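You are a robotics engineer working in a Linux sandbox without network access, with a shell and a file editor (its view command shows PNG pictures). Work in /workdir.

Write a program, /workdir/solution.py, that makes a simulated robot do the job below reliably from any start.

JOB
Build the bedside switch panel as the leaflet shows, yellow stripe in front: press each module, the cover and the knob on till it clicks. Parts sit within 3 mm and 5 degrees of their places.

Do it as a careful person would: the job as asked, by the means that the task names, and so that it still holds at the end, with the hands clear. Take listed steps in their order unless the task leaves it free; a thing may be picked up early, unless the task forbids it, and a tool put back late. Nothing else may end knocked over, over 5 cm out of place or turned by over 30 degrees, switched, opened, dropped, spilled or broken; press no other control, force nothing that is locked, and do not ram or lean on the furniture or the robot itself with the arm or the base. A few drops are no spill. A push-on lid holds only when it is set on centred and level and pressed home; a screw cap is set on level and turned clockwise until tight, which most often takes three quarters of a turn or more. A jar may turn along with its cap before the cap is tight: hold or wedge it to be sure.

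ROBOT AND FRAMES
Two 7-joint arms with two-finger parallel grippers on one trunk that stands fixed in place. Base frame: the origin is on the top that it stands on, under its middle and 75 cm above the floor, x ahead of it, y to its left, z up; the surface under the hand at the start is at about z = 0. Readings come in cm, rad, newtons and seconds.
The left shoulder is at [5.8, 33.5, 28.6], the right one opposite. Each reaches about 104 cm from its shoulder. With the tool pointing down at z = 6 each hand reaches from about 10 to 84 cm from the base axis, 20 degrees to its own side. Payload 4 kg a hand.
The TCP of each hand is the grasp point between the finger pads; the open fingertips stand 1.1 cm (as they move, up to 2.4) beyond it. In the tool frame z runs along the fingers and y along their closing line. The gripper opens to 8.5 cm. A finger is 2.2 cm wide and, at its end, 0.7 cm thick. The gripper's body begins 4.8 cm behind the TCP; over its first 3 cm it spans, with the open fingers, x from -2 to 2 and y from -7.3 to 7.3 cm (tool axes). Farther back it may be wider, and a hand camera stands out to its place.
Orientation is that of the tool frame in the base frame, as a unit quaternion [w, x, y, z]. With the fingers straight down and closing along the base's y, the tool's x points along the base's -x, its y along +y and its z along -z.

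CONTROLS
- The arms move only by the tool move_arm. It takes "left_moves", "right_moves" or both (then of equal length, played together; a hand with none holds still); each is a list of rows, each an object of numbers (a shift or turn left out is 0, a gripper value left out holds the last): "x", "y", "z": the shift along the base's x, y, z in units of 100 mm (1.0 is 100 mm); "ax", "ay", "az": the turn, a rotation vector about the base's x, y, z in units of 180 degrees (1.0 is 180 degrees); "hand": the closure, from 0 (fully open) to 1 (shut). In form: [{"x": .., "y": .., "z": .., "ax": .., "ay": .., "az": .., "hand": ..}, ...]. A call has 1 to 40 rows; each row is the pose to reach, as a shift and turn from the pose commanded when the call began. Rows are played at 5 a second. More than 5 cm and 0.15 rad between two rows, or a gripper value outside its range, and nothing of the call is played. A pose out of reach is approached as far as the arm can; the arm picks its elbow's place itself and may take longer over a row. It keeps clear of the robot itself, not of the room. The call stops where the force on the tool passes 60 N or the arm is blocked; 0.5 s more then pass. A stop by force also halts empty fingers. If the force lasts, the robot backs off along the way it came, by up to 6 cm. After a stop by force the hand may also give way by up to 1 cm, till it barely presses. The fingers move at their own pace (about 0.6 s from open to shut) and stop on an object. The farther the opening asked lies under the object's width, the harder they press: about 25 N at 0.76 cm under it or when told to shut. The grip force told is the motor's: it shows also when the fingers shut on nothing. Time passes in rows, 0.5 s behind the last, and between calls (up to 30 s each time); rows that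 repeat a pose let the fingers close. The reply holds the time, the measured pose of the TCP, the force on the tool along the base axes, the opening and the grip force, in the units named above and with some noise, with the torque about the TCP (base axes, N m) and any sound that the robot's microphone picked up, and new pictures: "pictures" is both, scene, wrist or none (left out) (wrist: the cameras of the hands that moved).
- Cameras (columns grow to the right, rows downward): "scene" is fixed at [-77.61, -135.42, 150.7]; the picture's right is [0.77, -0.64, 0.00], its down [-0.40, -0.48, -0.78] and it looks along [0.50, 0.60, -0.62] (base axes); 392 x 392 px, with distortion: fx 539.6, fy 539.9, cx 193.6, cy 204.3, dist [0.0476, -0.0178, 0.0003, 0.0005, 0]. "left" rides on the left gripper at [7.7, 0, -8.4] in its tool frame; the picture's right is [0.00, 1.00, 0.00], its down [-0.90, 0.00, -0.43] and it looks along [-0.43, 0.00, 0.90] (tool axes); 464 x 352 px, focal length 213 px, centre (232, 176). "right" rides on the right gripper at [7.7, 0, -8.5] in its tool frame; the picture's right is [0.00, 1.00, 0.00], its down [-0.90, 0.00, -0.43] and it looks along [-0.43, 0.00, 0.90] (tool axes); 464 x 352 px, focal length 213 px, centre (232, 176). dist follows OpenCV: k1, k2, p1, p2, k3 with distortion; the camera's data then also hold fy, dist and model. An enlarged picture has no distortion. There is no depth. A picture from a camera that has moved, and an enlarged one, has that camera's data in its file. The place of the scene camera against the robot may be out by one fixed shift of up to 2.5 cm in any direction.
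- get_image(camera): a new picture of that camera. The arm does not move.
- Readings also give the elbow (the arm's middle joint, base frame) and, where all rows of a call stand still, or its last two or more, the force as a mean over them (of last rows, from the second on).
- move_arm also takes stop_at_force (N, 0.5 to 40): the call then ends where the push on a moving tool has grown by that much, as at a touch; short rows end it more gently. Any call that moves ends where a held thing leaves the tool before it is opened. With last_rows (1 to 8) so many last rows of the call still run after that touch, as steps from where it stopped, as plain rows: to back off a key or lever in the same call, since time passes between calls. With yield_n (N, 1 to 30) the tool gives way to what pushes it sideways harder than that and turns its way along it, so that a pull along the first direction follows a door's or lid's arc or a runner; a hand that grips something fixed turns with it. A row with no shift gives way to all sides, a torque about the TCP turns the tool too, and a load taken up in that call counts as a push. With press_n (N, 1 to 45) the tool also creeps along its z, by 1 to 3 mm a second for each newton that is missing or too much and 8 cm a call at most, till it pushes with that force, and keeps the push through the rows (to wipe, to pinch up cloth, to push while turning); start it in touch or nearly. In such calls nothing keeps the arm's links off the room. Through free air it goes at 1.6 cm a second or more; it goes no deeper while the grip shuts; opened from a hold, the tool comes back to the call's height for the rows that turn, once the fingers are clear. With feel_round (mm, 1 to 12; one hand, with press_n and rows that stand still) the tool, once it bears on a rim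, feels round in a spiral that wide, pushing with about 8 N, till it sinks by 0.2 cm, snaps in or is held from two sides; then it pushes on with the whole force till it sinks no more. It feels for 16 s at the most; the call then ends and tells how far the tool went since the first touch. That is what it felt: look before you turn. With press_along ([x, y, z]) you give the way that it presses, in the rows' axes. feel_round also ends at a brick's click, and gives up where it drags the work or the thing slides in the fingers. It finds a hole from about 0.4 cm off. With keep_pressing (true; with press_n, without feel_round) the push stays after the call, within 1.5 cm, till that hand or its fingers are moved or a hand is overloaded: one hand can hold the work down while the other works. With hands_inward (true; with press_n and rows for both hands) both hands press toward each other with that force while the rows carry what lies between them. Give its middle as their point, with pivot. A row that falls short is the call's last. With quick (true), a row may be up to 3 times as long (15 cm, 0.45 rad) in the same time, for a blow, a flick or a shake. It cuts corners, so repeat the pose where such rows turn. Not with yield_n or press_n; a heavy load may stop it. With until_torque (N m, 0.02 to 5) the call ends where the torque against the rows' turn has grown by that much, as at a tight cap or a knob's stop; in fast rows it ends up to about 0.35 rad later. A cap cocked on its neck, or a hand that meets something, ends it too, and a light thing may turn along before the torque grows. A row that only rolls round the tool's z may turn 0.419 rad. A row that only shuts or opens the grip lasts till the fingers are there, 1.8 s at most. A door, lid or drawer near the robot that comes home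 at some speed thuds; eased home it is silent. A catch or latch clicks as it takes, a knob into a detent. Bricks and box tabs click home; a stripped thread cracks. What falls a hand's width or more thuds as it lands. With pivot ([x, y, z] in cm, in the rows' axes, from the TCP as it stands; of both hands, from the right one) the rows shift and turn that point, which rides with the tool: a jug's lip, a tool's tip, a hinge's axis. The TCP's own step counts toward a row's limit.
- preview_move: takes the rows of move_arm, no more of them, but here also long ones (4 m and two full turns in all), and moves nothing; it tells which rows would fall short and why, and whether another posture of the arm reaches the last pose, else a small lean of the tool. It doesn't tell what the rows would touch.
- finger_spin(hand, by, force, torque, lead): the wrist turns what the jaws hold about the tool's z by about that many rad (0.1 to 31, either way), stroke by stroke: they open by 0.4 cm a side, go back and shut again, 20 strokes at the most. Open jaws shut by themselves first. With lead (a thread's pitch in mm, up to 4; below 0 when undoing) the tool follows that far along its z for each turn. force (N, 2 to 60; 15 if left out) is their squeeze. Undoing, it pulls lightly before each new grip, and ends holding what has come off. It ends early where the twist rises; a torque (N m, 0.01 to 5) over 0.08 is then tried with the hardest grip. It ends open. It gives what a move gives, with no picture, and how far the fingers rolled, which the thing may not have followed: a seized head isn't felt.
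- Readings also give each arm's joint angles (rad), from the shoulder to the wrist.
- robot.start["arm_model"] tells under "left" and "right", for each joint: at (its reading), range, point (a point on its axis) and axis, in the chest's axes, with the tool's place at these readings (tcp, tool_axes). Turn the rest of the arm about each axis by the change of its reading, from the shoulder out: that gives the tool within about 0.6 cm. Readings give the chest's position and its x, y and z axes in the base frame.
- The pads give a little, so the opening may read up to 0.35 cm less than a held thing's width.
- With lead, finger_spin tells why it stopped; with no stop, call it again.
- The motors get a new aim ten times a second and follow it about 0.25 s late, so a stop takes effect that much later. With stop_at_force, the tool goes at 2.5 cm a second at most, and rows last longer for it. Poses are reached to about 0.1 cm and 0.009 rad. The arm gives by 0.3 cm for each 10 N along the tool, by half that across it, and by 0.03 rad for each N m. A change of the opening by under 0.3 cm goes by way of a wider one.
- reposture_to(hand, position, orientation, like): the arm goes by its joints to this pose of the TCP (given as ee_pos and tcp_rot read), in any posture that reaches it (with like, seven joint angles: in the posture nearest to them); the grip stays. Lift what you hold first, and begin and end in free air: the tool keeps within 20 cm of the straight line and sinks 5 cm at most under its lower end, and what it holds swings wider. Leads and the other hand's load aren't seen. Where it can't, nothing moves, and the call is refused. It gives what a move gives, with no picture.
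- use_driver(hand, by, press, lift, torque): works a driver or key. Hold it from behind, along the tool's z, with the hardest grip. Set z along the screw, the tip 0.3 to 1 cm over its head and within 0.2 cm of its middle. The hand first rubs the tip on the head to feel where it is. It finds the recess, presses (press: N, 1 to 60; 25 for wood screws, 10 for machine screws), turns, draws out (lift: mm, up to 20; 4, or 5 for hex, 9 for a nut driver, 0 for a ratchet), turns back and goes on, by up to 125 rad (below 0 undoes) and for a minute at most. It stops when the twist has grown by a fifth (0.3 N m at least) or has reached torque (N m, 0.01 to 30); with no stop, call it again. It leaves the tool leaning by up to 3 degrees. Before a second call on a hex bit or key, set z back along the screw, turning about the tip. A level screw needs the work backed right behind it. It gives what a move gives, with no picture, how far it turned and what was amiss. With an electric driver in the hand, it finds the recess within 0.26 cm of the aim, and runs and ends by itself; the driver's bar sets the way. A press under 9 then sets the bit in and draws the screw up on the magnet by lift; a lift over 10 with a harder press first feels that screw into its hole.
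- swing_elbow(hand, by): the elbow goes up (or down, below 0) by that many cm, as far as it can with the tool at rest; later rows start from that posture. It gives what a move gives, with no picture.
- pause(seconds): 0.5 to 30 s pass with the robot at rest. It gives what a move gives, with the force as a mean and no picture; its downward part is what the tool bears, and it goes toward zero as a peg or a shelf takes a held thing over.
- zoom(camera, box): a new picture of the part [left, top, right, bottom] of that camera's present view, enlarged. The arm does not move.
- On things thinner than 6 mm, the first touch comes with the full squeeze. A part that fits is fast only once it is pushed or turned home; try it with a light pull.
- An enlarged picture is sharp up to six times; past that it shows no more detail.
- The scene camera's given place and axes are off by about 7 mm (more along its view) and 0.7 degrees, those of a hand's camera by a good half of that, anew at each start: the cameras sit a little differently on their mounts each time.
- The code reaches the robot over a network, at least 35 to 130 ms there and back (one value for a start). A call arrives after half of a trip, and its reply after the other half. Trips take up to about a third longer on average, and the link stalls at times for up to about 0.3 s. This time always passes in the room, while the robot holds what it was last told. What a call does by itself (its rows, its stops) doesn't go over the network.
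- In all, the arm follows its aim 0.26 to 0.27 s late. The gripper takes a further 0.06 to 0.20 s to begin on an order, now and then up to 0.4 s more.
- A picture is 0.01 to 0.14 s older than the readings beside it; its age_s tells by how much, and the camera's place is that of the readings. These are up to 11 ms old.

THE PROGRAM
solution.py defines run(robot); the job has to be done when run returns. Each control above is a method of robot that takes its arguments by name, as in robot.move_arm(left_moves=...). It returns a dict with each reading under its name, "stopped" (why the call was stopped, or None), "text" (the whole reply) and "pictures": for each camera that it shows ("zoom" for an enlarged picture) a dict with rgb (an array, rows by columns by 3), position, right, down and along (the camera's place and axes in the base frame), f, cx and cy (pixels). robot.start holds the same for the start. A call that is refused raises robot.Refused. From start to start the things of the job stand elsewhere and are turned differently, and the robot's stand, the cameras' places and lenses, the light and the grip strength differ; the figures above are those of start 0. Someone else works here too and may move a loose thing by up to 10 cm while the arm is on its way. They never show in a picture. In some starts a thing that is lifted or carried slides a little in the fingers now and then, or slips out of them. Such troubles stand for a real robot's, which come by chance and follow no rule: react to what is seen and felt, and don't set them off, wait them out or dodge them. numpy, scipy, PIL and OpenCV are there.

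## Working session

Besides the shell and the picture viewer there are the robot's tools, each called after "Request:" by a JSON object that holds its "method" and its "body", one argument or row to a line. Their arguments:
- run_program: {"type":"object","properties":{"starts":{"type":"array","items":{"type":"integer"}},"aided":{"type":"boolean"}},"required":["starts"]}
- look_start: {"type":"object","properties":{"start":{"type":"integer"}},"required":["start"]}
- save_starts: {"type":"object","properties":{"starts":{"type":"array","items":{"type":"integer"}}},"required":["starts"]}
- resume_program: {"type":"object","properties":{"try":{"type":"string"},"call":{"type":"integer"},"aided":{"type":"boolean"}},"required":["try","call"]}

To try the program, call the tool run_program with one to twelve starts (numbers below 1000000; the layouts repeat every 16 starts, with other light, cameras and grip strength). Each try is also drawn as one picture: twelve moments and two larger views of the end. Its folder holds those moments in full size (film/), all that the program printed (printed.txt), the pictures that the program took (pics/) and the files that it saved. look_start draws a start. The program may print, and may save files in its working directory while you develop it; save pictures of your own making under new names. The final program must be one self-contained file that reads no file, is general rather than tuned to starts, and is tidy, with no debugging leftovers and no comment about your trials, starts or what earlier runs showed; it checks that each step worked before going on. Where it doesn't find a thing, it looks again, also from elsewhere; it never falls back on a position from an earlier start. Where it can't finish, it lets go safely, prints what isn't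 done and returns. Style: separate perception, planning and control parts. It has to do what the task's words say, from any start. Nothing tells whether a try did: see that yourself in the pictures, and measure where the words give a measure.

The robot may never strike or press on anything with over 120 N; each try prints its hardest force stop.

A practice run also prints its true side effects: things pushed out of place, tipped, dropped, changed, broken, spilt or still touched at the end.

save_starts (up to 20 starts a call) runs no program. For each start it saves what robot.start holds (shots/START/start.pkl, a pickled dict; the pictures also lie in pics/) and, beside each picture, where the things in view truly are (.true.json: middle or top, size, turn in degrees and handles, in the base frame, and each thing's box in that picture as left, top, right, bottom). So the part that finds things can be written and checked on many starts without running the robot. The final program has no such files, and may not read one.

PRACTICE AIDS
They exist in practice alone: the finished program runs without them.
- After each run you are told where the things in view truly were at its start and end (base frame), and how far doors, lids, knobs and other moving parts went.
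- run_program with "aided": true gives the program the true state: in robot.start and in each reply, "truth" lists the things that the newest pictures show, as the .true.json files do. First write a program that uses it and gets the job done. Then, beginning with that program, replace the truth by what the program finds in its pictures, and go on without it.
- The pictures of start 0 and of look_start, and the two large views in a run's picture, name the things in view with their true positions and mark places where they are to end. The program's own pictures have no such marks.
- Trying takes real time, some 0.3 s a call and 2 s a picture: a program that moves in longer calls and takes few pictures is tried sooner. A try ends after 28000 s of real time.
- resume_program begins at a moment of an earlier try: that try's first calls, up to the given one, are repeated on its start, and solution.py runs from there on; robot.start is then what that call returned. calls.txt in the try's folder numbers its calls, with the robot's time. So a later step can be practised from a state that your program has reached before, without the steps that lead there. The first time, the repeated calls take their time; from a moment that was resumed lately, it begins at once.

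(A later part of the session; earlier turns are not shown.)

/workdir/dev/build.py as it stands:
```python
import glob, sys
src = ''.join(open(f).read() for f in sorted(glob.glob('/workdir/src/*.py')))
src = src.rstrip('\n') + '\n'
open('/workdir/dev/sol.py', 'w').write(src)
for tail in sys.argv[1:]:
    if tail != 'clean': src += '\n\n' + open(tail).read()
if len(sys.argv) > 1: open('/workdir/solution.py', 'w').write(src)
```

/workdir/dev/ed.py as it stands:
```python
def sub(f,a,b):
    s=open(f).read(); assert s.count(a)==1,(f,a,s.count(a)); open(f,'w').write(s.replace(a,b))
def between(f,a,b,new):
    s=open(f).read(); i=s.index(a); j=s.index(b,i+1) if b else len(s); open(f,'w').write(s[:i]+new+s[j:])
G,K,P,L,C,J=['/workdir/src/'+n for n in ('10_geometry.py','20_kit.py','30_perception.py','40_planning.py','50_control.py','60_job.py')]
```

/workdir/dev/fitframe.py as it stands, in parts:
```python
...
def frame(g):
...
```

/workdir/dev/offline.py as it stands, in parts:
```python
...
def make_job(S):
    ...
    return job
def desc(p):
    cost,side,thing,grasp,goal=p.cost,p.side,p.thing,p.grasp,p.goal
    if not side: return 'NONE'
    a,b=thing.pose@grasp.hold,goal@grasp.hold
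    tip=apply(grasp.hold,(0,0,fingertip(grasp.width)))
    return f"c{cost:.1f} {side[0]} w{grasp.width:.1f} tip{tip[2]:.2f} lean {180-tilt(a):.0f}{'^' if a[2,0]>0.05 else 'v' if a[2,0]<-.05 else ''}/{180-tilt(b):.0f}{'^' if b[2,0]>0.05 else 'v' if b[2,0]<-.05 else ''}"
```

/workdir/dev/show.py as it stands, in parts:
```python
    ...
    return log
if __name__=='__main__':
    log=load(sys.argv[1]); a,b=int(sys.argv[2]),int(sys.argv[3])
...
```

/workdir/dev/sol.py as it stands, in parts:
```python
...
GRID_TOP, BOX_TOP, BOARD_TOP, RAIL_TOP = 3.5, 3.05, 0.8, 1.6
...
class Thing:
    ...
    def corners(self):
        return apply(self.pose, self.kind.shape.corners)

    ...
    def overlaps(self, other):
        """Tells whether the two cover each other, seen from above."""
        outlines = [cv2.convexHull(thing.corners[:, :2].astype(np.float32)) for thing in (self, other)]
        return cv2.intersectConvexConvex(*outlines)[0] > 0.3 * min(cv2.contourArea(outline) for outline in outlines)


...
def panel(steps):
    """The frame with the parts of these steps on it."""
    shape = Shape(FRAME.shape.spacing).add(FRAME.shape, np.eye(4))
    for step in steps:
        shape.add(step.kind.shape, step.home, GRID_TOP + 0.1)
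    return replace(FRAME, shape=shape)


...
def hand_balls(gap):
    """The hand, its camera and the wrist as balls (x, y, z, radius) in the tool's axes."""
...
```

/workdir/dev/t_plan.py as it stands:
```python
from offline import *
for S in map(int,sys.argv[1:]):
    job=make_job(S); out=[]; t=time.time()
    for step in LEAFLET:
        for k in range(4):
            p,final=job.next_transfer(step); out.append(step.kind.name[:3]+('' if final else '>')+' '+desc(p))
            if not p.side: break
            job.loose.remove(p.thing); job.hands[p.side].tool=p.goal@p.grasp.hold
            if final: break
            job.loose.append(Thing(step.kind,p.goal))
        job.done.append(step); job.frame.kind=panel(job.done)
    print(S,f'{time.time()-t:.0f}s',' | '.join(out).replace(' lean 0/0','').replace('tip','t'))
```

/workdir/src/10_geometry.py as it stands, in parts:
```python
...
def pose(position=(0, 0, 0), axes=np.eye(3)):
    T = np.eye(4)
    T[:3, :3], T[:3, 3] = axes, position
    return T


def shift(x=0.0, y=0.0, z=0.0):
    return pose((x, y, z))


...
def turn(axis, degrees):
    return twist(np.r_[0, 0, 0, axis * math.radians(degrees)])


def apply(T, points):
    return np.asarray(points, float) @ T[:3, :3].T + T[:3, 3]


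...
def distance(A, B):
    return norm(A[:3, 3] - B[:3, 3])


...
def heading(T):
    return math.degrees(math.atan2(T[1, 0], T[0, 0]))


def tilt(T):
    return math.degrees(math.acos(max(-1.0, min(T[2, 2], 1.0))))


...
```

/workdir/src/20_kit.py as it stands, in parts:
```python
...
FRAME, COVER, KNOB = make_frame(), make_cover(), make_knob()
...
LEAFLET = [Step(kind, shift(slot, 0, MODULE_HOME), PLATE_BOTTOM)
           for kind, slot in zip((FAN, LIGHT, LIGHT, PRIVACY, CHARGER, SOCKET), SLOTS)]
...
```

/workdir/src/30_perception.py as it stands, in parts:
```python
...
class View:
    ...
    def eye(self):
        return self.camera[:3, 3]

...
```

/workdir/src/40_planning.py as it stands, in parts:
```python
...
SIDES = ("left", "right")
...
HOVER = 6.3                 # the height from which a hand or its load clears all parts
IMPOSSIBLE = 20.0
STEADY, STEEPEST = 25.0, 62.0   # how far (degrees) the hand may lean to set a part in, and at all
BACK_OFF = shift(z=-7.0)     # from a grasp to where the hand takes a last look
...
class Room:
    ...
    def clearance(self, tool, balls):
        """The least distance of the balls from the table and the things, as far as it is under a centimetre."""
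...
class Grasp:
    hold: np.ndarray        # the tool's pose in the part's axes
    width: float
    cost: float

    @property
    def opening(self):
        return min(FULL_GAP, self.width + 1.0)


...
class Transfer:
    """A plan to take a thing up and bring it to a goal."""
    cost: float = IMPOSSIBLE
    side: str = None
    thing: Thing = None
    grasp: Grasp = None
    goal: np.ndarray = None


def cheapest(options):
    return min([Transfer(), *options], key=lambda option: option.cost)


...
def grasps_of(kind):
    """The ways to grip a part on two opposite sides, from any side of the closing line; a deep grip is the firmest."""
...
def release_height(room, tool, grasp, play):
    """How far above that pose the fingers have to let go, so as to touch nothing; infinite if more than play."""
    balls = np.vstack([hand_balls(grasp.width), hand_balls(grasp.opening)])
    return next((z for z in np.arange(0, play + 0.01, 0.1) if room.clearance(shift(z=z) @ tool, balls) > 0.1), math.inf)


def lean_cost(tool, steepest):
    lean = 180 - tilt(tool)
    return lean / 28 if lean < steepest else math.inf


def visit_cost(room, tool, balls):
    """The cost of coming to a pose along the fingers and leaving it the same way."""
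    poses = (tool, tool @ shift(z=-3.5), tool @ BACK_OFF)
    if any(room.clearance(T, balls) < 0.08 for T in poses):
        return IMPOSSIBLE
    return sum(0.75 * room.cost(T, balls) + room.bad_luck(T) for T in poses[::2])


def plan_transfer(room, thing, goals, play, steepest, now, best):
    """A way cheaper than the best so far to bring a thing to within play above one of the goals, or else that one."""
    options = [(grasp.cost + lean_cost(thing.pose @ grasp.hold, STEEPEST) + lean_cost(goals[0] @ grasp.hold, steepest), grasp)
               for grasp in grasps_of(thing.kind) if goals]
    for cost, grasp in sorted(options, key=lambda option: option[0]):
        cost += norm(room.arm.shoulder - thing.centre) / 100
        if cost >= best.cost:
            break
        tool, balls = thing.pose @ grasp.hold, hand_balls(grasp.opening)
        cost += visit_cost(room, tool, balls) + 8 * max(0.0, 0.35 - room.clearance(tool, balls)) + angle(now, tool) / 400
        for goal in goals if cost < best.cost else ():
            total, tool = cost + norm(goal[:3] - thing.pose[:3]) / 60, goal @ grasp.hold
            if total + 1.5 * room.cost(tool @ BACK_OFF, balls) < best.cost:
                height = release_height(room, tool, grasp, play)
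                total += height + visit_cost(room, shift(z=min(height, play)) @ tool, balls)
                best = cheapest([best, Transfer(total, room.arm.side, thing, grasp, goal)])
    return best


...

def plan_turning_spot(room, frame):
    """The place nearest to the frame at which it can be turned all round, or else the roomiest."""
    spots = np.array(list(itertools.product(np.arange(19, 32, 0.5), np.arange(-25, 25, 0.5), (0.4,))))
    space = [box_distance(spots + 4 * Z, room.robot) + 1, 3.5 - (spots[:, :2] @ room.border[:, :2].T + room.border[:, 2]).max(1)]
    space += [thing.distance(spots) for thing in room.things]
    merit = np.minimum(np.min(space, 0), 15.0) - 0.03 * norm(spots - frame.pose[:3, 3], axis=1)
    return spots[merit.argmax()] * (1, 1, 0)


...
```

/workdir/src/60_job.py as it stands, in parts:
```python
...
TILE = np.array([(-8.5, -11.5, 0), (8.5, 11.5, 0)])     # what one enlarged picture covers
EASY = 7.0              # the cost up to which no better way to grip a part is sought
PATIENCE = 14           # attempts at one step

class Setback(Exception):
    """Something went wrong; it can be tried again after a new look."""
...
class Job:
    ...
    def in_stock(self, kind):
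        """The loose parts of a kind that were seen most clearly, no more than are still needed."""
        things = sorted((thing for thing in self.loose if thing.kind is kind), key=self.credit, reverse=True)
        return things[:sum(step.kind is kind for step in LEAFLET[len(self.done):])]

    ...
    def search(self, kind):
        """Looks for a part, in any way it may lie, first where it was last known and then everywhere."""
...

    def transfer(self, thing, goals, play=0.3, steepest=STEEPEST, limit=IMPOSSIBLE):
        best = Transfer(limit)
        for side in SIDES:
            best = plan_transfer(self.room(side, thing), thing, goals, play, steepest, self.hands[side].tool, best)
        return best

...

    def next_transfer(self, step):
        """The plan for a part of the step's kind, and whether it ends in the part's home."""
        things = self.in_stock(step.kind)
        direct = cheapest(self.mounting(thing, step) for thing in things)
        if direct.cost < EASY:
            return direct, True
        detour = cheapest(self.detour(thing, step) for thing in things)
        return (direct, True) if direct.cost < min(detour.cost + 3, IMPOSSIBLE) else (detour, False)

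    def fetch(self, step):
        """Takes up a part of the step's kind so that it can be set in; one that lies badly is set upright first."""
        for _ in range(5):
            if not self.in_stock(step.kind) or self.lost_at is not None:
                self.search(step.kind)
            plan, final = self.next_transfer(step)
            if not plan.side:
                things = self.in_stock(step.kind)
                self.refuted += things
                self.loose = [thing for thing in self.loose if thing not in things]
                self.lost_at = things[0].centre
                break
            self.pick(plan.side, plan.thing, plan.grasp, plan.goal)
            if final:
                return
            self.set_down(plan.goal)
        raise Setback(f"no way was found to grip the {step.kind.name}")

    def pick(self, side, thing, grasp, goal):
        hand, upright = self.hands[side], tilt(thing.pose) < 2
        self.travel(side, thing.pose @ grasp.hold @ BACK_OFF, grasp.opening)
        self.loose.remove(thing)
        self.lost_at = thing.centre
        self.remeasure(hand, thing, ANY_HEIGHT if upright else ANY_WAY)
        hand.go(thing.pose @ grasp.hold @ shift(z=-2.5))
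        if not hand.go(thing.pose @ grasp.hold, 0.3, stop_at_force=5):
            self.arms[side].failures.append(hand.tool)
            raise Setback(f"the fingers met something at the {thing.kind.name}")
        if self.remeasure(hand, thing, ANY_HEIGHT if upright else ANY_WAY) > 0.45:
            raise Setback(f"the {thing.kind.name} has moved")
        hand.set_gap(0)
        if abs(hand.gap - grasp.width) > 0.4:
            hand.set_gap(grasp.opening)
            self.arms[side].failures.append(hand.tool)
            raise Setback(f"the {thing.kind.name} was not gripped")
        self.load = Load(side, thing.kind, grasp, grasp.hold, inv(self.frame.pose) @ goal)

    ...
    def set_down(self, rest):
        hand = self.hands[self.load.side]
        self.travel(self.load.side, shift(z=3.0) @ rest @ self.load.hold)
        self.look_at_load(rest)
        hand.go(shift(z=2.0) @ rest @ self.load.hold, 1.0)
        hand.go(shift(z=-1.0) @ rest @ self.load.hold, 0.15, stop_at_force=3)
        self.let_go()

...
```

```bash
cd /workdir/dev && export OMP_NUM_THREADS=1 && cat > t_fall.py <<'E'
from offline import *
from scipy.spatial import ConvexHull
def lies(kind):
    c=kind.shape.corners; com=np.array([0,0,kind.size[2]*(.6 if kind.thickness<kind.size[2] else .5)]); H=ConvexHull(c); out=[]
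    for eq,s in zip(H.equations,H.simplices):
        n=eq[:3]; p=com-(com@n+eq[3])*n; A=np.vstack([c[s].T,np.ones(3)]); w=np.linalg.lstsq(A,np.r_[p,1],rcond=None)[0]
        if w.min()>-1e-6 and not any(n@o>.99 for o in out): out.append(n)
    return [pose((0,0,0),Rotation.align_vectors([-Z],[n])[0].as_matrix()) for n in out]
def settle(job,kind,xy,lie,yaw):
    T=shift(*xy)@turn(Z,yaw)@lie@shift(z=-kind.size[2]/2); th=Thing(kind,T); T[2,3]-=th.corners[:,2].min()
    pts=np.vstack([kind.shape.corners,kind.shape.points]); things=job.boards+job.loose+[job.frame]
    for z in (0,.8,3.5,4.6):
        U=shift(z=z+.001)@T; P=apply(U,pts)
        if min(o.distance(P).min() for o in things)>-.01 and all(Thing(kind,U).distance(apply(o.pose,o.kind.shape.points)).min()>0 for o in job.loose):
            foot=P[P[:,2]<z+.05]
            if z==0 or np.mean([min(o.distance([p])[0] for o in job.boards+[job.frame])<.1 for p in foot])>(.9 if z<1 else .5): return Thing(kind,U)
            return None
def run_case(seed):
    rng=np.random.default_rng(seed); S=rng.integers(16); k=rng.integers(8); job=make_job(S)
    for step in LEAFLET[:k+1]:
        th=min([t for t in job.loose if t.kind is step.kind],key=lambda t:t.pose[1,3]); job.loose.remove(th)
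    job.done=LEAFLET[:k]; job.frame.kind=panel(job.done); L=lies(step.kind)
    if step.kind is COVER: L=[np.eye(4)]
    else: L=[l for l in L if tilt(l)>5]
    new=None
    for _ in range(200):
        s=rng.random()**2; xy=(1-s)*th.pose[:2,3]+s*(job.frame.pose@step.home)[:2,3]+rng.normal(0,1.5,2)
        new=settle(job,step.kind,xy,L[rng.integers(len(L))],heading(th.pose)+rng.normal(0,10) if step.kind is COVER else rng.uniform(0,360))
        if new: break
    else: return
    job.loose.append(new); out=[f'{seed} L{S} {step.kind.name[:5]} {new.centre} tilt{tilt(new.pose):.0f} top->{math.degrees(math.atan2(new.pose[1,2],new.pose[0,2])):.0f}']; t=time.time(); final=False
    for n in range(5):
        p,final=job.next_transfer(step); out.append(desc(p)+(f' ->{tilt(p.goal):.0f} {p.goal[:2,3].round()}' if p.side and not final else ''))
        if not p.side: final=False; break
        job.loose.remove(p.thing)
        if final: break
        job.loose.append(Thing(step.kind,p.goal))
    print('OK  ' if final else 'FAIL',' | '.join(out).replace(' lean 0/0','').replace('tip','t'),f'{time.time()-t:.0f}s',flush=True)
if __name__=='__main__':
    for seed in eval(sys.argv[1]): run_case(seed)
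E
(timeout 550 python3 t_fall.py "range(0,20)" > o1.txt & timeout 550 python3 t_fall.py "range(20,40)" > o2.txt; wait); cat o1.txt o2.txt | cut -c1-230
```

```text
OK   0 L13 three [ 18.2  -20.84   2.93] tilt81 top->-121 | c8.6 l w4.4 t2.75 lean 9v/0 ->90 [ 18. -21.] | c8.1 l w4.4 t2.75 ->90 [ 17. -23.] | c6.0 l w4.4 t2.01 lean 32v/58^ ->0 [ 18. -26.] | c2.0 l w4.5 t1.35 14s
OK   1 L7 charg [28.68  8.5   2.93] tilt81 top->163 | c5.1 r w2.2 t1.76 lean 36^/45v ->0 [32.  9.] | c3.0 l w4.5 t2.55 16s
OK   2 L13 light [16.65 25.45  1.86] tilt86 top->82 | c8.7 r w4.5 t2.75 lean 4^/0 ->90 [20. 20.] | c12.0 l w4.5 t2.51 lean 32v/58^ ->0 [ 20. -27.] | c3.9 l w4.5 t2.30 28s
OK   3 L12 fan m [22.32 18.53  2.93] tilt81 top->66 | c6.0 r w4.4 t2.01 lean 23v/58^ ->0 [22. 25.] | c1.9 r w4.5 t1.35 3s
FAIL 4 L11 knob [19.87 -3.64  1.18] tilt90 top->46 | NONE 27s
FAIL 5 L10 cover [ 28.85 -24.21   0.5 ] tilt0 top->0 | NONE 2s
OK   6 L7 charg [25.25 11.28  1.86] tilt86 top->-61 | c6.0 r w4.5 t2.43 lean 41^/45v ->0 [32.  9.] | c2.3 l w4.5 t1.35 15s
OK   7 L15 three [ 24.01 -27.74   2.98] tilt86 top->168 | c6.9 l w4.5 t2.75 lean 4v/0 ->90 [ 23. -28.] | c6.8 l w4.5 t2.75 ->90 [ 24. -29.] | c6.7 l w4.5 t2.75 ->90 [ 23. -31.] | c4.2 l w4.5 t1.76 lean 45^/45v ->0 [ 22. -29.] | c2
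FAIL 8 L11 light [22.96 37.52  2.73] tilt172 top->82 | c15.0 r w1.9 t1.64 lean 38v/60^ ->90 [26. 27.] | c8.4 r w2.2 t2.75 ->90 [27. 27.] | c8.3 r w2.2 t2.75 ->90 [28. 29.] | c8.2 r w2.2 t2.75 ->90 [27. 27.] | c8.3 r w2.2 t2.75 ->9
FAIL 9 L6 cover [ 23.1  -23.79   0.5 ] tilt0 top->0 | NONE 1s
OK   10 L12 knob [ 21.57 -28.66   1.6 ] tilt180 top->49 | c12.5 l w2.6 t0.76 lean 30v/60^ ->90 [ 31. -16.] | c8.0 r w2.6 t0.83 lean 32v/58^ ->0 [27. 24.] | c2.4 r w2.6 t0.35 21s
OK   11 L2 light [30.89 20.04  2.93] tilt81 top->134 | c2.3 r w4.5 t1.35 0s
OK   12 L9 light [22.27 22.96  1.86] tilt86 top->129 | c7.8 r w4.5 t2.75 lean 4v/0 ->90 [22. 25.] | c7.5 r w4.5 t2.75 ->90 [22. 26.] | c5.7 r w4.5 t2.51 lean 32v/58^ ->0 [21. 25.] | c2.2 r w4.5 t1.35 30s
FAIL 13 L14 cover [ 24.76 -19.34   0.5 ] tilt0 top->0 | NONE 1s
FAIL 14 L2 cover [ 27.82 -27.91   0.5 ] tilt0 top->0 | NONE 1s
FAIL 15 L14 three [20.66  2.15  5.15] tilt180 top->-168 | c14.7 r w4.1 t1.64 lean 30v/60^ ->90 [26. 28.] | c8.5 r w4.4 t2.75 ->90 [27. 28.] | c8.3 r w4.4 t2.75 ->90 [28. 30.] | c8.2 r w4.4 t2.75 ->90 [27. 28.] | c8.3 r w4.4 t2.75 
OK   16 L8 charg [29.82 25.63  2.93] tilt81 top->-82 | c5.4 r w2.2 t2.01 lean 23v/58^ ->0 [32. 24.] | c2.8 l w4.5 t1.35 14s
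FAIL 17 L11 cover [ 29.91 -18.19   0.5 ] tilt0 top->0 | NONE 2s
OK   18 L14 priva [24.78 30.67  2.73] tilt172 top->-46 | c15.1 r w3.8 t1.04 lean 46v/45^ ->90 [21. 27.] | c8.3 r w4.5 t2.75 ->90 [20. 27.] | c13.0 l w4.5 t2.64 lean 32v/58^ ->0 [ 20. -25.] | c5.7 l w2.2 t2.55 50s
OK   19 L9 priva [27.69 22.78  1.86] tilt86 top->-127 | c6.0 r w4.5 t2.51 lean 28v/58^ ->0 [26. 24.] | c2.5 r w4.5 t1.35 16s
FAIL 20 L14 light [19.95 35.91  1.86] tilt86 top->-154 | c15.6 l w3.8 t1.12 lean 19v/15v ->90 [ 19. -16.] | c9.6 l w3.8 t0.90 ->90 [ 19. -19.] | c9.6 l w3.8 t0.90 ->90 [ 19. -16.] | c9.6 l w3.8 t0.90 ->90 [ 19. -19.] | c9.6 l w3.8
FAIL 21 L4 cover [ 28.77 -28.92   0.5 ] tilt0 top->0 | NONE 2s
OK   22 L12 light [20.03 29.86  2.93] tilt81 top->-94 | c5.5 r w2.2 t1.56 lean 49^/32v ->0 [22. 25.] | c2.1 r w4.5 t1.35 15s
OK   23 L0 three [ 22.93 -19.29   2.93] tilt81 top->-143 | c8.6 l w4.4 t2.75 lean 9v/0 ->90 [ 22. -22.] | c5.8 l w4.4 t2.01 lean 32v/58^ ->0 [ 22. -25.] | c2.0 l w4.5 t1.35 8s
OK   24 L6 light [15.91 26.65  2.93] tilt81 top->-65 | c5.4 r w2.2 t1.76 lean 36v/45^ ->0 [21. 19.] | c2.3 r w4.5 t1.35 14s
OK   25 L8 light [20.87 12.    6.73] tilt81 top->-9 | c6.1 l w4.5 t1.96 lean 22v/22v 1s
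OK   26 L13 priva [27.41 32.44  1.86] tilt86 top->-163 | c9.5 r w4.5 t2.63 lean 11^/15^ ->90 [21. 20.] | c6.9 r w4.5 t2.43 lean 45^/45v ->0 [27. 19.] | c2.4 r w4.5 t1.35 28s
OK   27 L0 three [ 23.69 -22.14   2.98] tilt86 top->104 | c4.0 l w4.5 t2.01 lean 28v/58^ ->0 [ 22. -25.] | c2.9 l w4.5 t1.35 4s
FAIL 28 L10 cover [ 30.01 -25.84   0.5 ] tilt0 top->0 | NONE 2s
FAIL 29 L14 fan m [17.78 27.84  2.65] tilt180 top->7 | c14.7 r w4.1 t1.64 lean 30v/60^ ->90 [16. 28.] | c14.3 r w4.4 t3.35 lean 45^/45^ ->90 [17. 28.] | c9.9 r w4.4 t3.11 lean 15v/15v ->90 [18. 30.] | c9.9 r w4.4 t3.11 lean 15v/15
OK   30 L1 light [27.31 27.39  1.86] tilt86 top->-147 | c5.2 l w2.2 t1.56 lean 32v/32v ->0 [18. 29.] | c3.8 r w4.5 t1.38 lean 12v/12v 41s
FAIL 31 L8 knob [ 20.85 -21.18   1.6 ] tilt180 top->-82 | c12.6 r w2.6 t0.76 lean 30v/60^ ->90 [27. 28.] | c7.8 r w2.6 t0.80 ->90 [26. 28.] | c7.7 r w2.6 t0.80 ->90 [26. 29.] | c7.5 r w2.6 t0.80 ->90 [26. 29.] | c13.8 r w2.6 t0.83
OK   32 L14 light [26.01 29.42  1.86] tilt86 top->-33 | c5.2 l w2.2 t1.56 lean 32v/32v ->0 [17. 29.] | c4.9 r w4.5 t1.38 lean 12v/12v 39s
OK   33 L14 priva [25.27 31.36  2.93] tilt81 top->-141 | c5.4 r w2.2 t1.76 lean 36^/45v ->0 [21. 29.] | c3.3 r w4.5 t1.35 14s
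FAIL 34 L1 fan m [19.26 18.29  5.68] tilt86 top->133 | c8.1 r w4.5 t3.11 lean 19v/15v ->90 [18. 29.] | c7.8 r w4.5 t3.11 lean 15v/15v ->90 [17. 27.] | c7.9 r w4.5 t3.11 lean 15v/15v ->90 [18. 29.] | c7.8 r w4.5 t3.11 lean 15v/15v 
OK   35 L1 light [19.17 36.36  2.93] tilt81 top->-90 | c5.6 r w2.2 t1.56 lean 49^/32v ->0 [21. 29.] | c2.0 r w4.5 t1.35 23s
OK   36 L6 light [25.64 16.49  2.73] tilt172 top->-12 | c6.8 r w2.2 t2.55 lean 12v/12v 1s
OK   37 L2 three [ 21.54 -20.41   2.93] tilt81 top->-67 | c8.6 l w4.4 t2.75 lean 9^/0 ->90 [ 22. -19.] | c8.3 l w4.4 t2.75 ->90 [ 22. -20.] | c5.9 l w4.4 t2.01 lean 32v/58^ ->0 [ 22. -25.] | c2.0 l w4.5 t1.35 15s
OK   38 L3 priva [30.26 39.39  2.93] tilt81 top->-76 | c7.7 r w2.2 t2.01 lean 23v/58^ ->0 [26. 29.] | c2.0 r w4.5 t1.35 18s
OK   39 L15 charg [27.87 11.51  2.93] tilt81 top->15 | c8.3 l w2.2 t2.75 lean 9^/0 ->90 [25. 15.] | c10.5 r w2.2 t2.01 lean 32v/58^ ->0 [27. 19.] | c2.2 r w4.5 t1.35 43s
```

```bash
cd /workdir/dev && export OMP_NUM_THREADS=1 && python3 - <<'E'
from ed import *
sub(L,'''    goal: np.ndarray = None


def cheapest(options):
    return min([Transfer(), *options], key=lambda option: option.cost)
''','''    goal: Thing = None
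''')
between(L,"def plan_transfer(","def plan_turning_spot",'''def plan_transfer(rooms, thing, goals, limit, play=0.3, steepest=STEEPEST, usable=bool):
    """The cheapest way under the limit to bring a thing to within play above one of the goals, which all tilt alike."""
    best = Transfer(limit)
    options = [(grasp.cost + lean_cost(thing.pose @ grasp.hold, STEEPEST) + lean_cost(goals[0].pose @ grasp.hold, steepest), grasp)
               for grasp in grasps_of(thing.kind) if goals]
    for (cost, grasp), room in itertools.product(sorted(options, key=lambda option: option[0]), rooms):
        if cost >= best.cost:
            break
        tool, balls = thing.pose @ grasp.hold, hand_balls(grasp.opening)
        cost += visit_cost(room, tool, balls) + 8 * max(0.0, 0.35 - room.clearance(tool, balls))
        cost += norm(room.arm.shoulder - thing.centre) / 100
        for goal in goals if cost < best.cost else ():
            total, tool = cost + norm(goal.pose - thing.pose) / 60, goal.pose @ grasp.hold
            if total + 1.5 * room.cost(tool @ BACK_OFF, balls) < best.cost:
                height = release_height(room, tool, grasp, play)
                total += height + visit_cost(room, shift(z=min(height, play)) @ tool, balls)
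                if total < best.cost and usable(goal):
                    best = Transfer(total, room.arm.side, thing, grasp, goal)
    return best


def plan_rests(room, kind, lie=np.eye(4)):
    """A part as it would lie, tilted by lie, on the roomiest places of each board."""
    radius, chosen = norm(kind.size[:2]) / 2, []
    boards = [thing for thing in room.things if thing.kind.name == "board"]
    for board in boards:
        xs, ys = (np.arange(3.0 - size / 2, size / 2 - 2.9, 1.0) for size in board.kind.size[:2])
        spots = apply(board.pose, list(itertools.product(xs, ys, (BOARD_TOP,))))
        space = np.min([thing.distance(spots + 2 * Z) for thing in room.things if thing not in boards], 0)
        merit = np.minimum(space, radius + 4) - 0.08 * abs(spots[:, 1]) - 0.08 * abs(spots[:, 0] - 26)
        limit = len(chosen) + 2
        for k in np.argsort(-merit):
            if len(chosen) < limit and space[k] > radius + 0.3 and all(norm(spots[k] - spot) > 5 for spot in chosen):
                chosen.append(spots[k])
    lie = lie @ shift(z=-kind.size[2] / 2)
    lie = shift(z=-apply(lie, kind.shape.corners)[:, 2].min()) @ lie
    return [Thing(kind, pose(spot) @ turn(Z, yaw) @ lie) for spot in chosen for yaw in range(0, 360, 45)]


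def plan_handling(rooms, thing, step, frame):
    """The next transfer of a part: into its home, or upright to a handier place, or onto a side to be righted from there."""
    homes = [Thing(step.kind, frame.pose @ step.home @ turn(Z, twin)) for twin in step.kind.twins]
    upright = plan_rests(rooms[0], thing.kind)

    @functools.cache
    def mountable(rest):
        return plan_transfer(rooms, rest, homes, EASY, step.entry - 0.7, STEADY).side

    @functools.cache
    def rightable(rest):
        return plan_transfer(rooms, rest, upright, EASY + 2, usable=mountable).side

    best = plan_transfer(rooms, thing, homes, IMPOSSIBLE, step.entry - 0.7, STEADY)
    detours = [(upright, mountable, 4.0)]
    detours += [(plan_rests(rooms[0], thing.kind, turn(axis, degrees)), rightable, 7.0)
                for axis in (X, Y) for degrees in (-90, 90) if tilt(thing.pose) > 20]
    for rests, usable, trouble in detours:
        plan = plan_transfer(rooms, thing, rests, best.cost - trouble if best.side else IMPOSSIBLE, usable=usable)
        best = replace(plan, cost=plan.cost + trouble) if plan.side else best
    return best


''')
sub(L,"IMPOSSIBLE = 20.0\n","EASY, IMPOSSIBLE = 7.0, 20.0    # costs\n")
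sub(J,"EASY = 7.0              # the cost up to which no better way to grip a part is sought\n","")
between(J,"    def transfer(self","    def pick(self",'''    def next_transfer(self, step):
        """The cheapest plan for a part of the step's kind; one that lies on the frame comes first."""
        things = self.in_stock(step.kind)
        plans = [plan_handling([self.room(side, thing) for side in SIDES], thing, step, self.frame)
                 for thing in [thing for thing in things if thing.overlaps(self.frame)] or things]
        return min(plans, key=lambda plan: plan.cost if plan.side else math.inf)

    def fetch(self, step):
        """Takes up a part of the step's kind so that it can be set in; one that lies badly is set upright first."""
        for _ in range(5):
            if not self.in_stock(step.kind) or self.lost_at is not None:
                self.search(step.kind)
            plan = self.next_transfer(step)
            if not plan.side:
                things = self.in_stock(step.kind)
                self.refuted += things
                self.loose = [thing for thing in self.loose if thing not in things]
                self.lost_at = things[0].centre
                break
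            self.pick(plan.side, plan.thing, plan.grasp, plan.goal.pose)
            if plan.goal.overlaps(self.frame):
                return
            self.set_down(plan.goal.pose)
        raise Setback(f"no way was found to grip the {step.kind.name}")

''')
E
python3 build.py
sed -i 's/p.cost,p.side,p.thing,p.grasp,p.goal$/p.cost,p.side,p.thing,p.grasp,p.goal and p.goal.pose/' offline.py
sed -i 's/p,final=job.next_transfer(step);/p=job.next_transfer(step); final=p.side and p.goal.overlaps(job.frame);/; s/tilt(p.goal)/tilt(p.goal.pose)/; s/p.goal\[:2,3\]/p.goal.pose[:2,3]/; s/Thing(step.kind,p.goal)/p.goal/; s/p.goal@/p.goal.pose@/' t_fall.py t_plan.py
sed -i 's/pts=np.vstack(\[kind.shape.corners,kind.shape.points\])/pts=np.vstack([kind.shape.corners,kind.shape.points,kind.shape.solids[:,:3]])/' t_fall.py
(timeout 550 python3 t_fall.py "range(0,20)" > o1.txt & timeout 550 python3 t_fall.py "range(20,40)" > o2.txt; wait); cat o1.txt o2.txt | cut -c1-230
```

```text
FAIL 0 L13 three [ 18.2  -20.84   2.93] tilt81 top->-121 | c9.5 l w4.4 t2.75 lean 9^/0 ->90 [ 17. -23.] | c9.1 l w4.4 t2.75 ->90 [ 17. -23.] | c9.1 l w4.4 t2.75 ->90 [ 17. -23.] | c9.1 l w4.4 t2.75 ->90 [ 17. -23.] | c9.1 l w4.4 t
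OK   1 L7 charg [28.68  8.5   2.93] tilt81 top->163 | c9.0 r w2.2 t1.76 lean 36^/45v ->0 [32.  9.] | c2.8 l w4.5 t2.55 3s
FAIL 2 L13 light [16.65 25.45  1.86] tilt86 top->82 | c9.6 r w4.5 t2.75 lean 4^/0 ->90 [22. 19.] | c8.4 r w4.5 t2.75 ->90 [22. 19.] | c8.4 r w4.5 t2.75 ->90 [22. 19.] | c8.4 r w4.5 t2.75 ->90 [22. 19.] | c8.4 r w4.5 t2.75 ->90 [22
FAIL 3 L12 fan m [22.32 18.53  2.93] tilt81 top->66 | c9.5 r w4.4 t2.75 lean 9^/0 ->90 [22. 20.] | c9.1 r w4.4 t2.75 ->90 [22. 20.] | c9.1 r w4.4 t2.75 ->90 [22. 20.] | c9.1 r w4.4 t2.75 ->90 [22. 20.] | c9.1 r w4.4 t2.75 ->90 [22
FAIL 4 L11 knob [19.87 -3.64  1.18] tilt90 top->46 | NONE 1s
OK   5 L10 cover [ 30.24 -25.89   1.3 ] tilt0 top->0 | c2.9 l w5.9 t0.30 0s
FAIL 6 L7 charg [25.25 11.28  1.86] tilt86 top->-61 | c8.4 l w4.5 t2.75 lean 4^/0 ->90 [26. 10.] | c8.2 l w4.5 t2.75 ->90 [26. 10.] | c8.2 l w4.5 t2.75 ->90 [26. 10.] | c8.2 l w4.5 t2.75 ->90 [26. 10.] | c8.2 l w4.5 t2.75 ->90 [26
FAIL 7 L15 three [ 24.01 -27.74   2.98] tilt86 top->168 | c7.9 l w4.5 t2.75 lean 4v/0 ->90 [ 23. -31.] | c7.7 l w4.5 t2.75 ->90 [ 23. -31.] | c7.7 l w4.5 t2.75 ->90 [ 23. -31.] | c7.7 l w4.5 t2.75 ->90 [ 23. -31.] | c7.7 l w4.5 t2
FAIL 8 L11 light [22.96 37.52  2.73] tilt172 top->82 | c17.8 r w1.9 t1.22 lean 53^/45v ->90 [20. 28.] | c9.2 r w2.2 t2.75 ->90 [20. 28.] | c9.2 r w2.2 t2.75 ->90 [20. 28.] | c9.2 r w2.2 t2.75 ->90 [20. 28.] | c9.2 r w2.2 t2.75 ->9
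OK   9 L6 cover [ 25.84 -27.77   1.3 ] tilt0 top->0 | c3.0 l w5.9 t0.30 0s
FAIL 10 L12 knob [ 21.57 -28.66   1.6 ] tilt180 top->49 | c13.3 l w2.6 t0.76 lean 30v/60^ ->90 [ 31. -16.] | c8.2 r w2.6 t0.80 ->90 [ 31. -16.] | c8.2 r w2.6 t0.80 ->90 [ 31. -16.] | c8.2 r w2.6 t0.80 ->90 [ 31. -16.] | c8.2 r w2.
OK   11 L2 light [30.89 20.04  2.93] tilt81 top->134 | c2.2 r w4.5 t1.35 3s
FAIL 12 L9 light [22.27 22.96  1.86] tilt86 top->129 | c8.7 r w4.5 t2.75 lean 4^/0 ->90 [25. 25.] | c8.5 r w4.5 t2.75 ->90 [25. 25.] | c8.5 r w4.5 t2.75 ->90 [25. 25.] | c8.5 r w4.5 t2.75 ->90 [25. 25.] | c8.5 r w4.5 t2.75 ->90 [2
OK   13 L14 cover [ 23.71 -16.11   1.3 ] tilt0 top->0 | c2.8 l w5.9 t0.30 0s
OK   14 L2 cover [ 27.82 -27.91   1.3 ] tilt0 top->0 | c3.0 l w5.9 t0.30 0s
FAIL 15 L14 three [20.66  2.15  5.15] tilt180 top->-168 | NONE 2s
OK   16 L8 charg [29.82 25.63  2.93] tilt81 top->-82 | c9.2 r w2.2 t1.76 lean 36v/45^ ->0 [32. 24.] | c2.5 l w4.5 t1.35 1s
OK   17 L11 cover [ 29.91 -18.19   1.3 ] tilt0 top->0 | c2.7 r w5.9 t0.30 0s
FAIL 18 L14 priva [24.78 30.67  2.73] tilt172 top->-46 | NONE 5s
FAIL 19 L9 priva [27.69 22.78  1.86] tilt86 top->-127 | c9.2 r w4.5 t2.75 lean 4v/0 ->90 [27. 25.] | c9.0 r w4.5 t2.75 ->90 [27. 25.] | c9.0 r w4.5 t2.75 ->90 [27. 25.] | c9.0 r w4.5 t2.75 ->90 [27. 25.] | c9.0 r w4.5 t2.75 ->90 [
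FAIL 20 L14 light [19.95 35.91  1.86] tilt86 top->-154 | c22.9 l w4.5 t2.99 lean 36v/32v ->90 [22. 30.] | c8.5 r w4.5 t2.75 ->90 [22. 30.] | c8.5 r w4.5 t2.75 ->90 [22. 30.] | c8.5 r w4.5 t2.75 ->90 [22. 30.] | c8.5 r w4.5 t2.75 -
OK   21 L4 cover [ 26.88 -31.67   1.3 ] tilt0 top->0 | c4.1 l w5.9 t0.30 0s
OK   22 L12 light [20.03 29.86  2.93] tilt81 top->-94 | c9.2 r w2.2 t2.80 lean 59^/22v 0s
FAIL 23 L0 three [ 22.93 -19.29   2.93] tilt81 top->-143 | c9.5 l w4.4 t2.75 lean 9^/0 ->90 [ 22. -20.] | c9.1 l w4.4 t2.75 ->90 [ 22. -20.] | c9.1 l w4.4 t2.75 ->90 [ 22. -20.] | c9.1 l w4.4 t2.75 ->90 [ 22. -20.] | c9.1 l w4.4 t
OK   24 L6 light [15.91 26.65  2.93] tilt81 top->-65 | c9.3 r w2.2 t1.76 lean 36v/45^ ->0 [21. 19.] | c1.9 r w4.5 t1.35 2s
OK   25 L8 light [20.87 12.    6.73] tilt81 top->-9 | c9.2 r w2.2 t2.01 lean 23v/58^ ->0 [24. 24.] | c1.9 r w4.5 t1.35 3s
FAIL 26 L13 priva [27.41 32.44  1.86] tilt86 top->-163 | c10.4 r w4.5 t2.63 lean 11^/15^ ->90 [28. 20.] | c9.9 r w4.5 t2.75 ->90 [28. 19.] | c8.9 r w4.5 t2.75 ->90 [28. 19.] | c8.9 r w4.5 t2.75 ->90 [28. 19.] | c8.9 r w4.5 t2.75 -
OK   27 L0 three [ 23.69 -22.14   2.98] tilt86 top->104 | c7.8 l w4.5 t2.01 lean 28v/58^ ->0 [ 22. -25.] | c2.7 l w4.5 t1.35 0s
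OK   28 L10 cover [ 30.01 -25.84   1.3 ] tilt0 top->0 | c2.9 l w5.9 t0.30 0s
FAIL 29 L14 fan m [17.78 27.84  3.45] tilt180 top->7 | NONE 2s
OK   30 L1 light [27.31 27.39  1.86] tilt86 top->-147 | c8.7 l w2.2 t2.33 lean 22v/22v 4s
FAIL 31 L8 knob [ 20.85 -21.18   1.6 ] tilt180 top->-82 | NONE 1s
FAIL 32 L14 light [26.01 29.42  1.86] tilt86 top->-33 | c8.7 r w4.5 t2.75 lean 4v/0 ->90 [22. 30.] | c8.5 r w4.5 t2.75 ->90 [22. 30.] | c8.5 r w4.5 t2.75 ->90 [22. 30.] | c8.5 r w4.5 t2.75 ->90 [22. 30.] | c8.5 r w4.5 t2.75 ->90 [
OK   33 L14 priva [25.27 31.36  2.93] tilt81 top->-141 | c9.2 r w2.2 t1.76 lean 36v/45^ ->0 [27. 29.] | c2.0 r w4.5 t1.35 2s
OK   34 L1 fan m [19.26 18.29  5.68] tilt86 top->133 | c9.5 r w4.5 t2.75 lean 4^/0 ->90 [15. 30.] | c8.5 r w4.5 t2.01 lean 32v/58^ ->0 [16. 29.] | c4.5 r w4.4 t1.38 lean 12v/12v 2s
OK   35 L1 light [19.17 36.36  2.93] tilt81 top->-90 | c9.3 r w2.2 t1.45 lean 59^/22v ->0 [21. 29.] | c2.0 r w4.5 t1.35 0s
OK   36 L6 light [25.64 16.49  2.73] tilt172 top->-12 | c6.7 r w2.2 t2.55 lean 12v/12v 3s
FAIL 37 L2 three [ 21.54 -20.41   2.93] tilt81 top->-67 | c9.4 l w4.4 t2.75 lean 9^/0 ->90 [ 20. -19.] | c9.1 l w4.4 t2.75 ->90 [ 20. -19.] | c9.1 l w4.4 t2.75 ->90 [ 20. -19.] | c9.1 l w4.4 t2.75 ->90 [ 20. -19.] | c9.1 l w4.4 t2
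FAIL 38 L3 priva [30.26 39.39  2.93] tilt81 top->-76 | c11.3 l w2.2 t2.39 lean 6v/15v ->90 [25. 30.] | c9.2 r w2.2 t2.75 ->90 [25. 30.] | c9.2 r w2.2 t2.75 ->90 [25. 30.] | c9.2 r w2.2 t2.75 ->90 [25. 30.] | c9.2 r w2.2 t2.75 ->90
FAIL 39 L15 charg [27.87 11.51  2.93] tilt81 top->15 | c9.3 l w2.2 t2.75 lean 9v/0 ->90 [27. 15.] | c8.9 l w2.2 t2.75 ->90 [27. 15.] | c8.9 l w2.2 t2.75 ->90 [27. 15.] | c8.9 l w2.2 t2.75 ->90 [27. 15.] | c8.9 l w2.2 t2.75 ->90 [2
```

```bash
cd /workdir/dev && export OMP_NUM_THREADS=1 && python3 - <<'E'
from ed import *
between(L,"def plan_handling(","def plan_turning_spot",'''def plan_handling(rooms, thing, step, frame):
    """The next transfer of a part: into its home, or upright to a handier place, or onto a side to be righted from there."""
    homes = [Thing(step.kind, frame.pose @ step.home @ turn(Z, twin)) for twin in step.kind.twins]
    upright = plan_rests(rooms[0], thing.kind)
    sideways = [rest for axis in (X, Y) for degrees in (-85, 85) if tilt(thing.pose) > 20
                for rest in plan_rests(rooms[0], thing.kind, turn(axis, degrees))]

    @functools.cache
    def mounting(thing, limit=EASY):
        return plan_transfer(rooms, thing, homes, limit, step.entry - 0.7, STEADY)

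    @functools.cache
    def righting(thing, limit=FAIR - 2):
        return plan_transfer(rooms, thing, upright, limit, usable=mounting)

    return (mounting(thing) or righting(thing, EASY) or mounting(thing, FAIR) or righting(thing, FAIR)
            or plan_transfer(rooms, thing, sideways, FAIR, usable=righting)
            or mounting(thing, IMPOSSIBLE) or righting(thing, IMPOSSIBLE)
            or plan_transfer(rooms, thing, sideways, IMPOSSIBLE, usable=righting))


''')
between(L,"def plan_transfer(","def plan_rests(",'''def plan_transfer(rooms, thing, goals, limit, play=0.3, steepest=STEEPEST, usable=bool):
    """The cheapest way under the limit to bring a thing to within play above a usable goal; None if there is none."""
    best, grasps, ups = None, grasps_of(thing.kind), np.array([goal.pose[2, :3] for goal in [thing] + goals])
    leans = np.degrees(np.arccos(np.clip(-np.array([grasp.hold[:3, 2] for grasp in grasps]) @ ups.T, -1, 1)))
    costs = (leans[:, :1] + leans[:, 1:]) / 28 + [[grasp.cost] for grasp in grasps]
    costs[(leans[:, :1] > STEEPEST) | (leans[:, 1:] > steepest)] = math.inf
    least = costs.min(1, initial=math.inf)
    for k, room in itertools.product(np.argsort(least), rooms):
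        if least[k] >= limit:
            break
        grasp = grasps[k]
        tool, balls = thing.pose @ grasp.hold, hand_balls(grasp.opening)
        taking = visit_cost(room, tool, balls) + 8 * max(0.0, 0.35 - room.clearance(tool, balls))
        for goal, cost in zip(goals, costs[k] + taking + norm(room.arm.shoulder - thing.centre) / 100):
            cost, tool = cost + norm(goal.pose - thing.pose) / 60, goal.pose @ grasp.hold
            if cost < limit and cost + 1.5 * room.cost(tool @ BACK_OFF, balls) < limit:
                height = release_height(room, tool, grasp, play)
                cost += height + visit_cost(room, shift(z=min(height, play)) @ tool, balls)
                if cost < limit and usable(goal):
                    best, limit = Transfer(cost, room.arm.side, thing, grasp, goal), cost
    return best


''')
between(L,"def lean_cost(","def visit_cost(","")
between(L,"    cost: float = IMPOSSIBLE","\n\n@functools.cache\ndef grasps_of","""    cost: float
    side: str
    thing: Thing
    grasp: Grasp
    goal: Thing
""")
sub(L,"EASY, IMPOSSIBLE = 7.0, 20.0 ","EASY, FAIR, IMPOSSIBLE = 8.0, 12.0, 20.0 ")
sub(J,"return min(plans, key=lambda plan: plan.cost if plan.side else math.inf)","return min(filter(None, plans), key=lambda plan: plan.cost + 5 * (not plan.goal.overlaps(self.frame)), default=None)")
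sub(J,"if not plan.side:","if not plan:")
E
python3 build.py
sed -i 's/^def desc(p):/def desc(p):\n    if not p: return "NONE"/' offline.py
sed -i 's/p.side and/p and/g; s/if not p.side/if not p/' t_fall.py t_plan.py
(timeout 550 python3 t_fall.py "range(0,30)" > o1.txt & timeout 550 python3 t_fall.py "range(30,60)" > o2.txt; wait); cat o1.txt o2.txt | grep -c OK; cat o1.txt o2.txt | awk '/FAIL/ || gsub(/\|/,"|")>2' | cut -c1-230
```

```text
52
OK   0 L13 three [ 18.2  -20.84   2.93] tilt81 top->-121 | c2.7 l w4.4 t2.75 lean 9v/5v ->85 [ 17. -23.] | c5.2 l w4.4 t2.01 lean 27v/58^ ->0 [ 18. -26.] | c2.0 l w4.5 t1.35 3s
OK   2 L13 light [16.65 25.45  1.86] tilt86 top->82 | c2.7 r w4.5 t2.75 lean 4^/5^ ->85 [20. 20.] | c9.9 l w4.5 t2.51 lean 27v/58^ ->0 [ 20. -27.] | c3.7 l w4.5 t2.30 6s
FAIL 4 L11 knob [19.87 -3.64  1.18] tilt90 top->46 | NONE 3s
OK   7 L15 three [ 24.01 -27.74   2.98] tilt86 top->168 | c1.1 l w4.5 t2.75 lean 4v/5v ->85 [ 23. -31.] | c3.8 l w4.5 t1.76 lean 40v/45^ ->0 [ 22. -29.] | c2.0 l w4.5 t1.35 3s
OK   8 L11 light [22.96 37.52  2.73] tilt172 top->82 | c12.8 r w1.9 t1.22 lean 53^/50v ->85 [20. 28.] | c6.0 l w2.2 t2.01 lean 27v/58^ ->0 [ 25. -25.] | c3.4 l w4.5 t2.55 4s
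OK   10 L12 knob [ 21.57 -28.66   1.6 ] tilt180 top->49 | c8.3 l w2.6 t0.76 lean 45v/50^ ->85 [ 26. -17.] | c8.4 r w2.6 t0.83 lean 27v/58^ ->0 [27. 24.] | c2.4 r w2.6 t0.35 4s
OK   12 L9 light [22.27 22.96  1.86] tilt86 top->129 | c1.8 r w4.5 t2.75 lean 4^/5^ ->85 [25. 22.] | c6.9 l w4.5 t2.51 lean 27v/58^ ->0 [ 25. -22.] | c2.5 l w4.5 t2.30 5s
FAIL 15 L14 three [20.66  2.15  5.15] tilt180 top->-168 | NONE 1s
FAIL 18 L14 priva [24.78 30.67  2.73] tilt172 top->-46 | NONE 5s
OK   20 L14 light [19.95 35.91  1.86] tilt86 top->-154 | c16.4 l w4.5 t2.72 lean 36v/37v ->85 [27. 30.] | c5.7 r w4.5 t2.30 lean 27v/58^ ->0 [21. 29.] | c2.0 r w4.5 t1.35 9s
OK   23 L0 three [ 22.93 -19.29   2.93] tilt81 top->-143 | c2.6 l w4.4 t2.75 lean 9v/5v ->85 [ 22. -20.] | c5.2 l w4.4 t2.01 lean 27v/58^ ->0 [ 22. -25.] | c2.0 l w4.5 t1.35 2s
OK   26 L13 priva [27.41 32.44  1.86] tilt86 top->-163 | c3.1 r w4.5 t2.63 lean 11^/10^ ->85 [28. 20.] | c5.9 r w4.5 t2.79 lean 40^/45v ->0 [27. 19.] | c2.0 r w4.5 t1.35 7s
FAIL 29 L14 fan m [17.78 27.84  3.45] tilt180 top->7 | NONE 2s
FAIL 31 L8 knob [ 20.85 -21.18   1.6 ] tilt180 top->-82 | NONE 2s
OK   32 L14 light [26.01 29.42  1.86] tilt86 top->-33 | c1.9 r w4.5 t2.75 lean 4v/5v ->85 [22. 30.] | c4.9 r w4.5 t2.30 lean 27v/58^ ->0 [21. 29.] | c1.9 r w4.5 t1.35 17s
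OK   34 L1 fan m [19.26 18.29  5.68] tilt86 top->133 | c20.0 r w4.5 t2.39 lean 11v/10v ->85 [14. 29.] | c4.5 r w4.5 t2.01 lean 27v/58^ ->0 [16. 29.] | c4.5 r w4.4 t1.38 lean 12v/12v 7s
OK   37 L2 three [ 21.54 -20.41   2.93] tilt81 top->-67 | c2.6 l w4.4 t2.75 lean 9^/5^ ->85 [ 20. -19.] | c5.6 r w4.4 t1.76 lean 40v/45^ ->0 [26. 20.] | c2.1 r w4.5 t1.35 2s
OK   39 L15 charg [27.87 11.51  2.93] tilt81 top->15 | c2.4 l w2.2 t2.75 lean 9v/5v ->85 [26. 12.] | c5.4 r w2.2 t2.01 lean 27v/58^ ->0 [27. 19.] | c2.1 r w4.5 t1.35 4s
OK   41 L10 knob [ 19.81 -27.66   1.6 ] tilt180 top->-45 | c10.7 l w2.6 t0.76 lean 45v/50^ ->85 [ 25. -18.] | c9.0 r w2.6 t0.83 lean 27v/58^ ->0 [27. 24.] | c2.4 r w2.6 t0.35 4s
OK   43 L8 three [ 21.12 -18.33   2.98] tilt86 top->-99 | c1.0 l w4.5 t2.75 lean 4^/5^ ->85 [ 20. -18.] | c4.2 r w4.5 t1.76 lean 40v/45^ ->0 [26. 25.] | c2.1 r w4.5 t1.35 3s
FAIL 44 L10 fan m [22.49 22.69  3.3 ] tilt152 top->129 | NONE 1s
OK   45 L14 charg [24.81 28.7   1.86] tilt86 top->101 | c2.4 r w4.5 t2.75 lean 4v/5v ->85 [26. 30.] | c4.6 r w4.5 t2.30 lean 27v/58^ ->0 [26. 29.] | c2.1 r w4.5 t1.35 3s
FAIL 46 L8 knob [ 22.35 -23.99   1.6 ] tilt180 top->91 | NONE 2s
OK   47 L1 three [ 16.43 -11.72   2.45] tilt180 top->65 | c8.2 r w3.8 t1.04 lean 45v/50^ ->85 [26. 27.] | c9.5 l w4.5 t1.76 lean 40v/45^ ->0 [ 16. -11.] | c1.8 l w4.5 t1.35 1s
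OK   48 L2 priva [27.83 20.99  1.86] tilt86 top->76 | c2.3 r w4.5 t2.75 lean 4^/5^ ->85 [27. 19.] | c5.7 r w4.5 t2.64 lean 27v/58^ ->0 [26. 19.] | c2.5 r w4.5 t1.35 4s
OK   49 L0 light [23.28 18.79  2.73] tilt172 top->-85 | c8.7 r w1.9 t1.14 lean 50^/37v ->85 [20. 22.] | c6.4 l w2.2 t2.01 lean 27v/58^ ->0 [ 25. -35.] | c4.2 r w4.5 t2.80 lean 12v/12v 5s
FAIL 51 L6 knob [ 17.5  -26.47   1.6 ] tilt180 top->78 | NONE 1s
OK   57 L1 three [19.95 -6.91  2.98] tilt86 top->56 | c3.2 l w4.5 t2.75 lean 4v/5v ->85 [ 15. -10.] | c4.8 r w4.5 t1.76 lean 40v/45^ ->0 [26. 29.] | c2.7 r w4.5 t1.35 3s
OK   58 L8 light [21.76 32.21  2.73] tilt172 top->-117 | c8.9 r w1.9 t1.14 lean 50^/37v ->85 [20. 27.] | c6.1 l w2.2 t2.01 lean 27v/58^ ->0 [ 25. -30.] | c3.3 l w4.5 t2.55 4s
```

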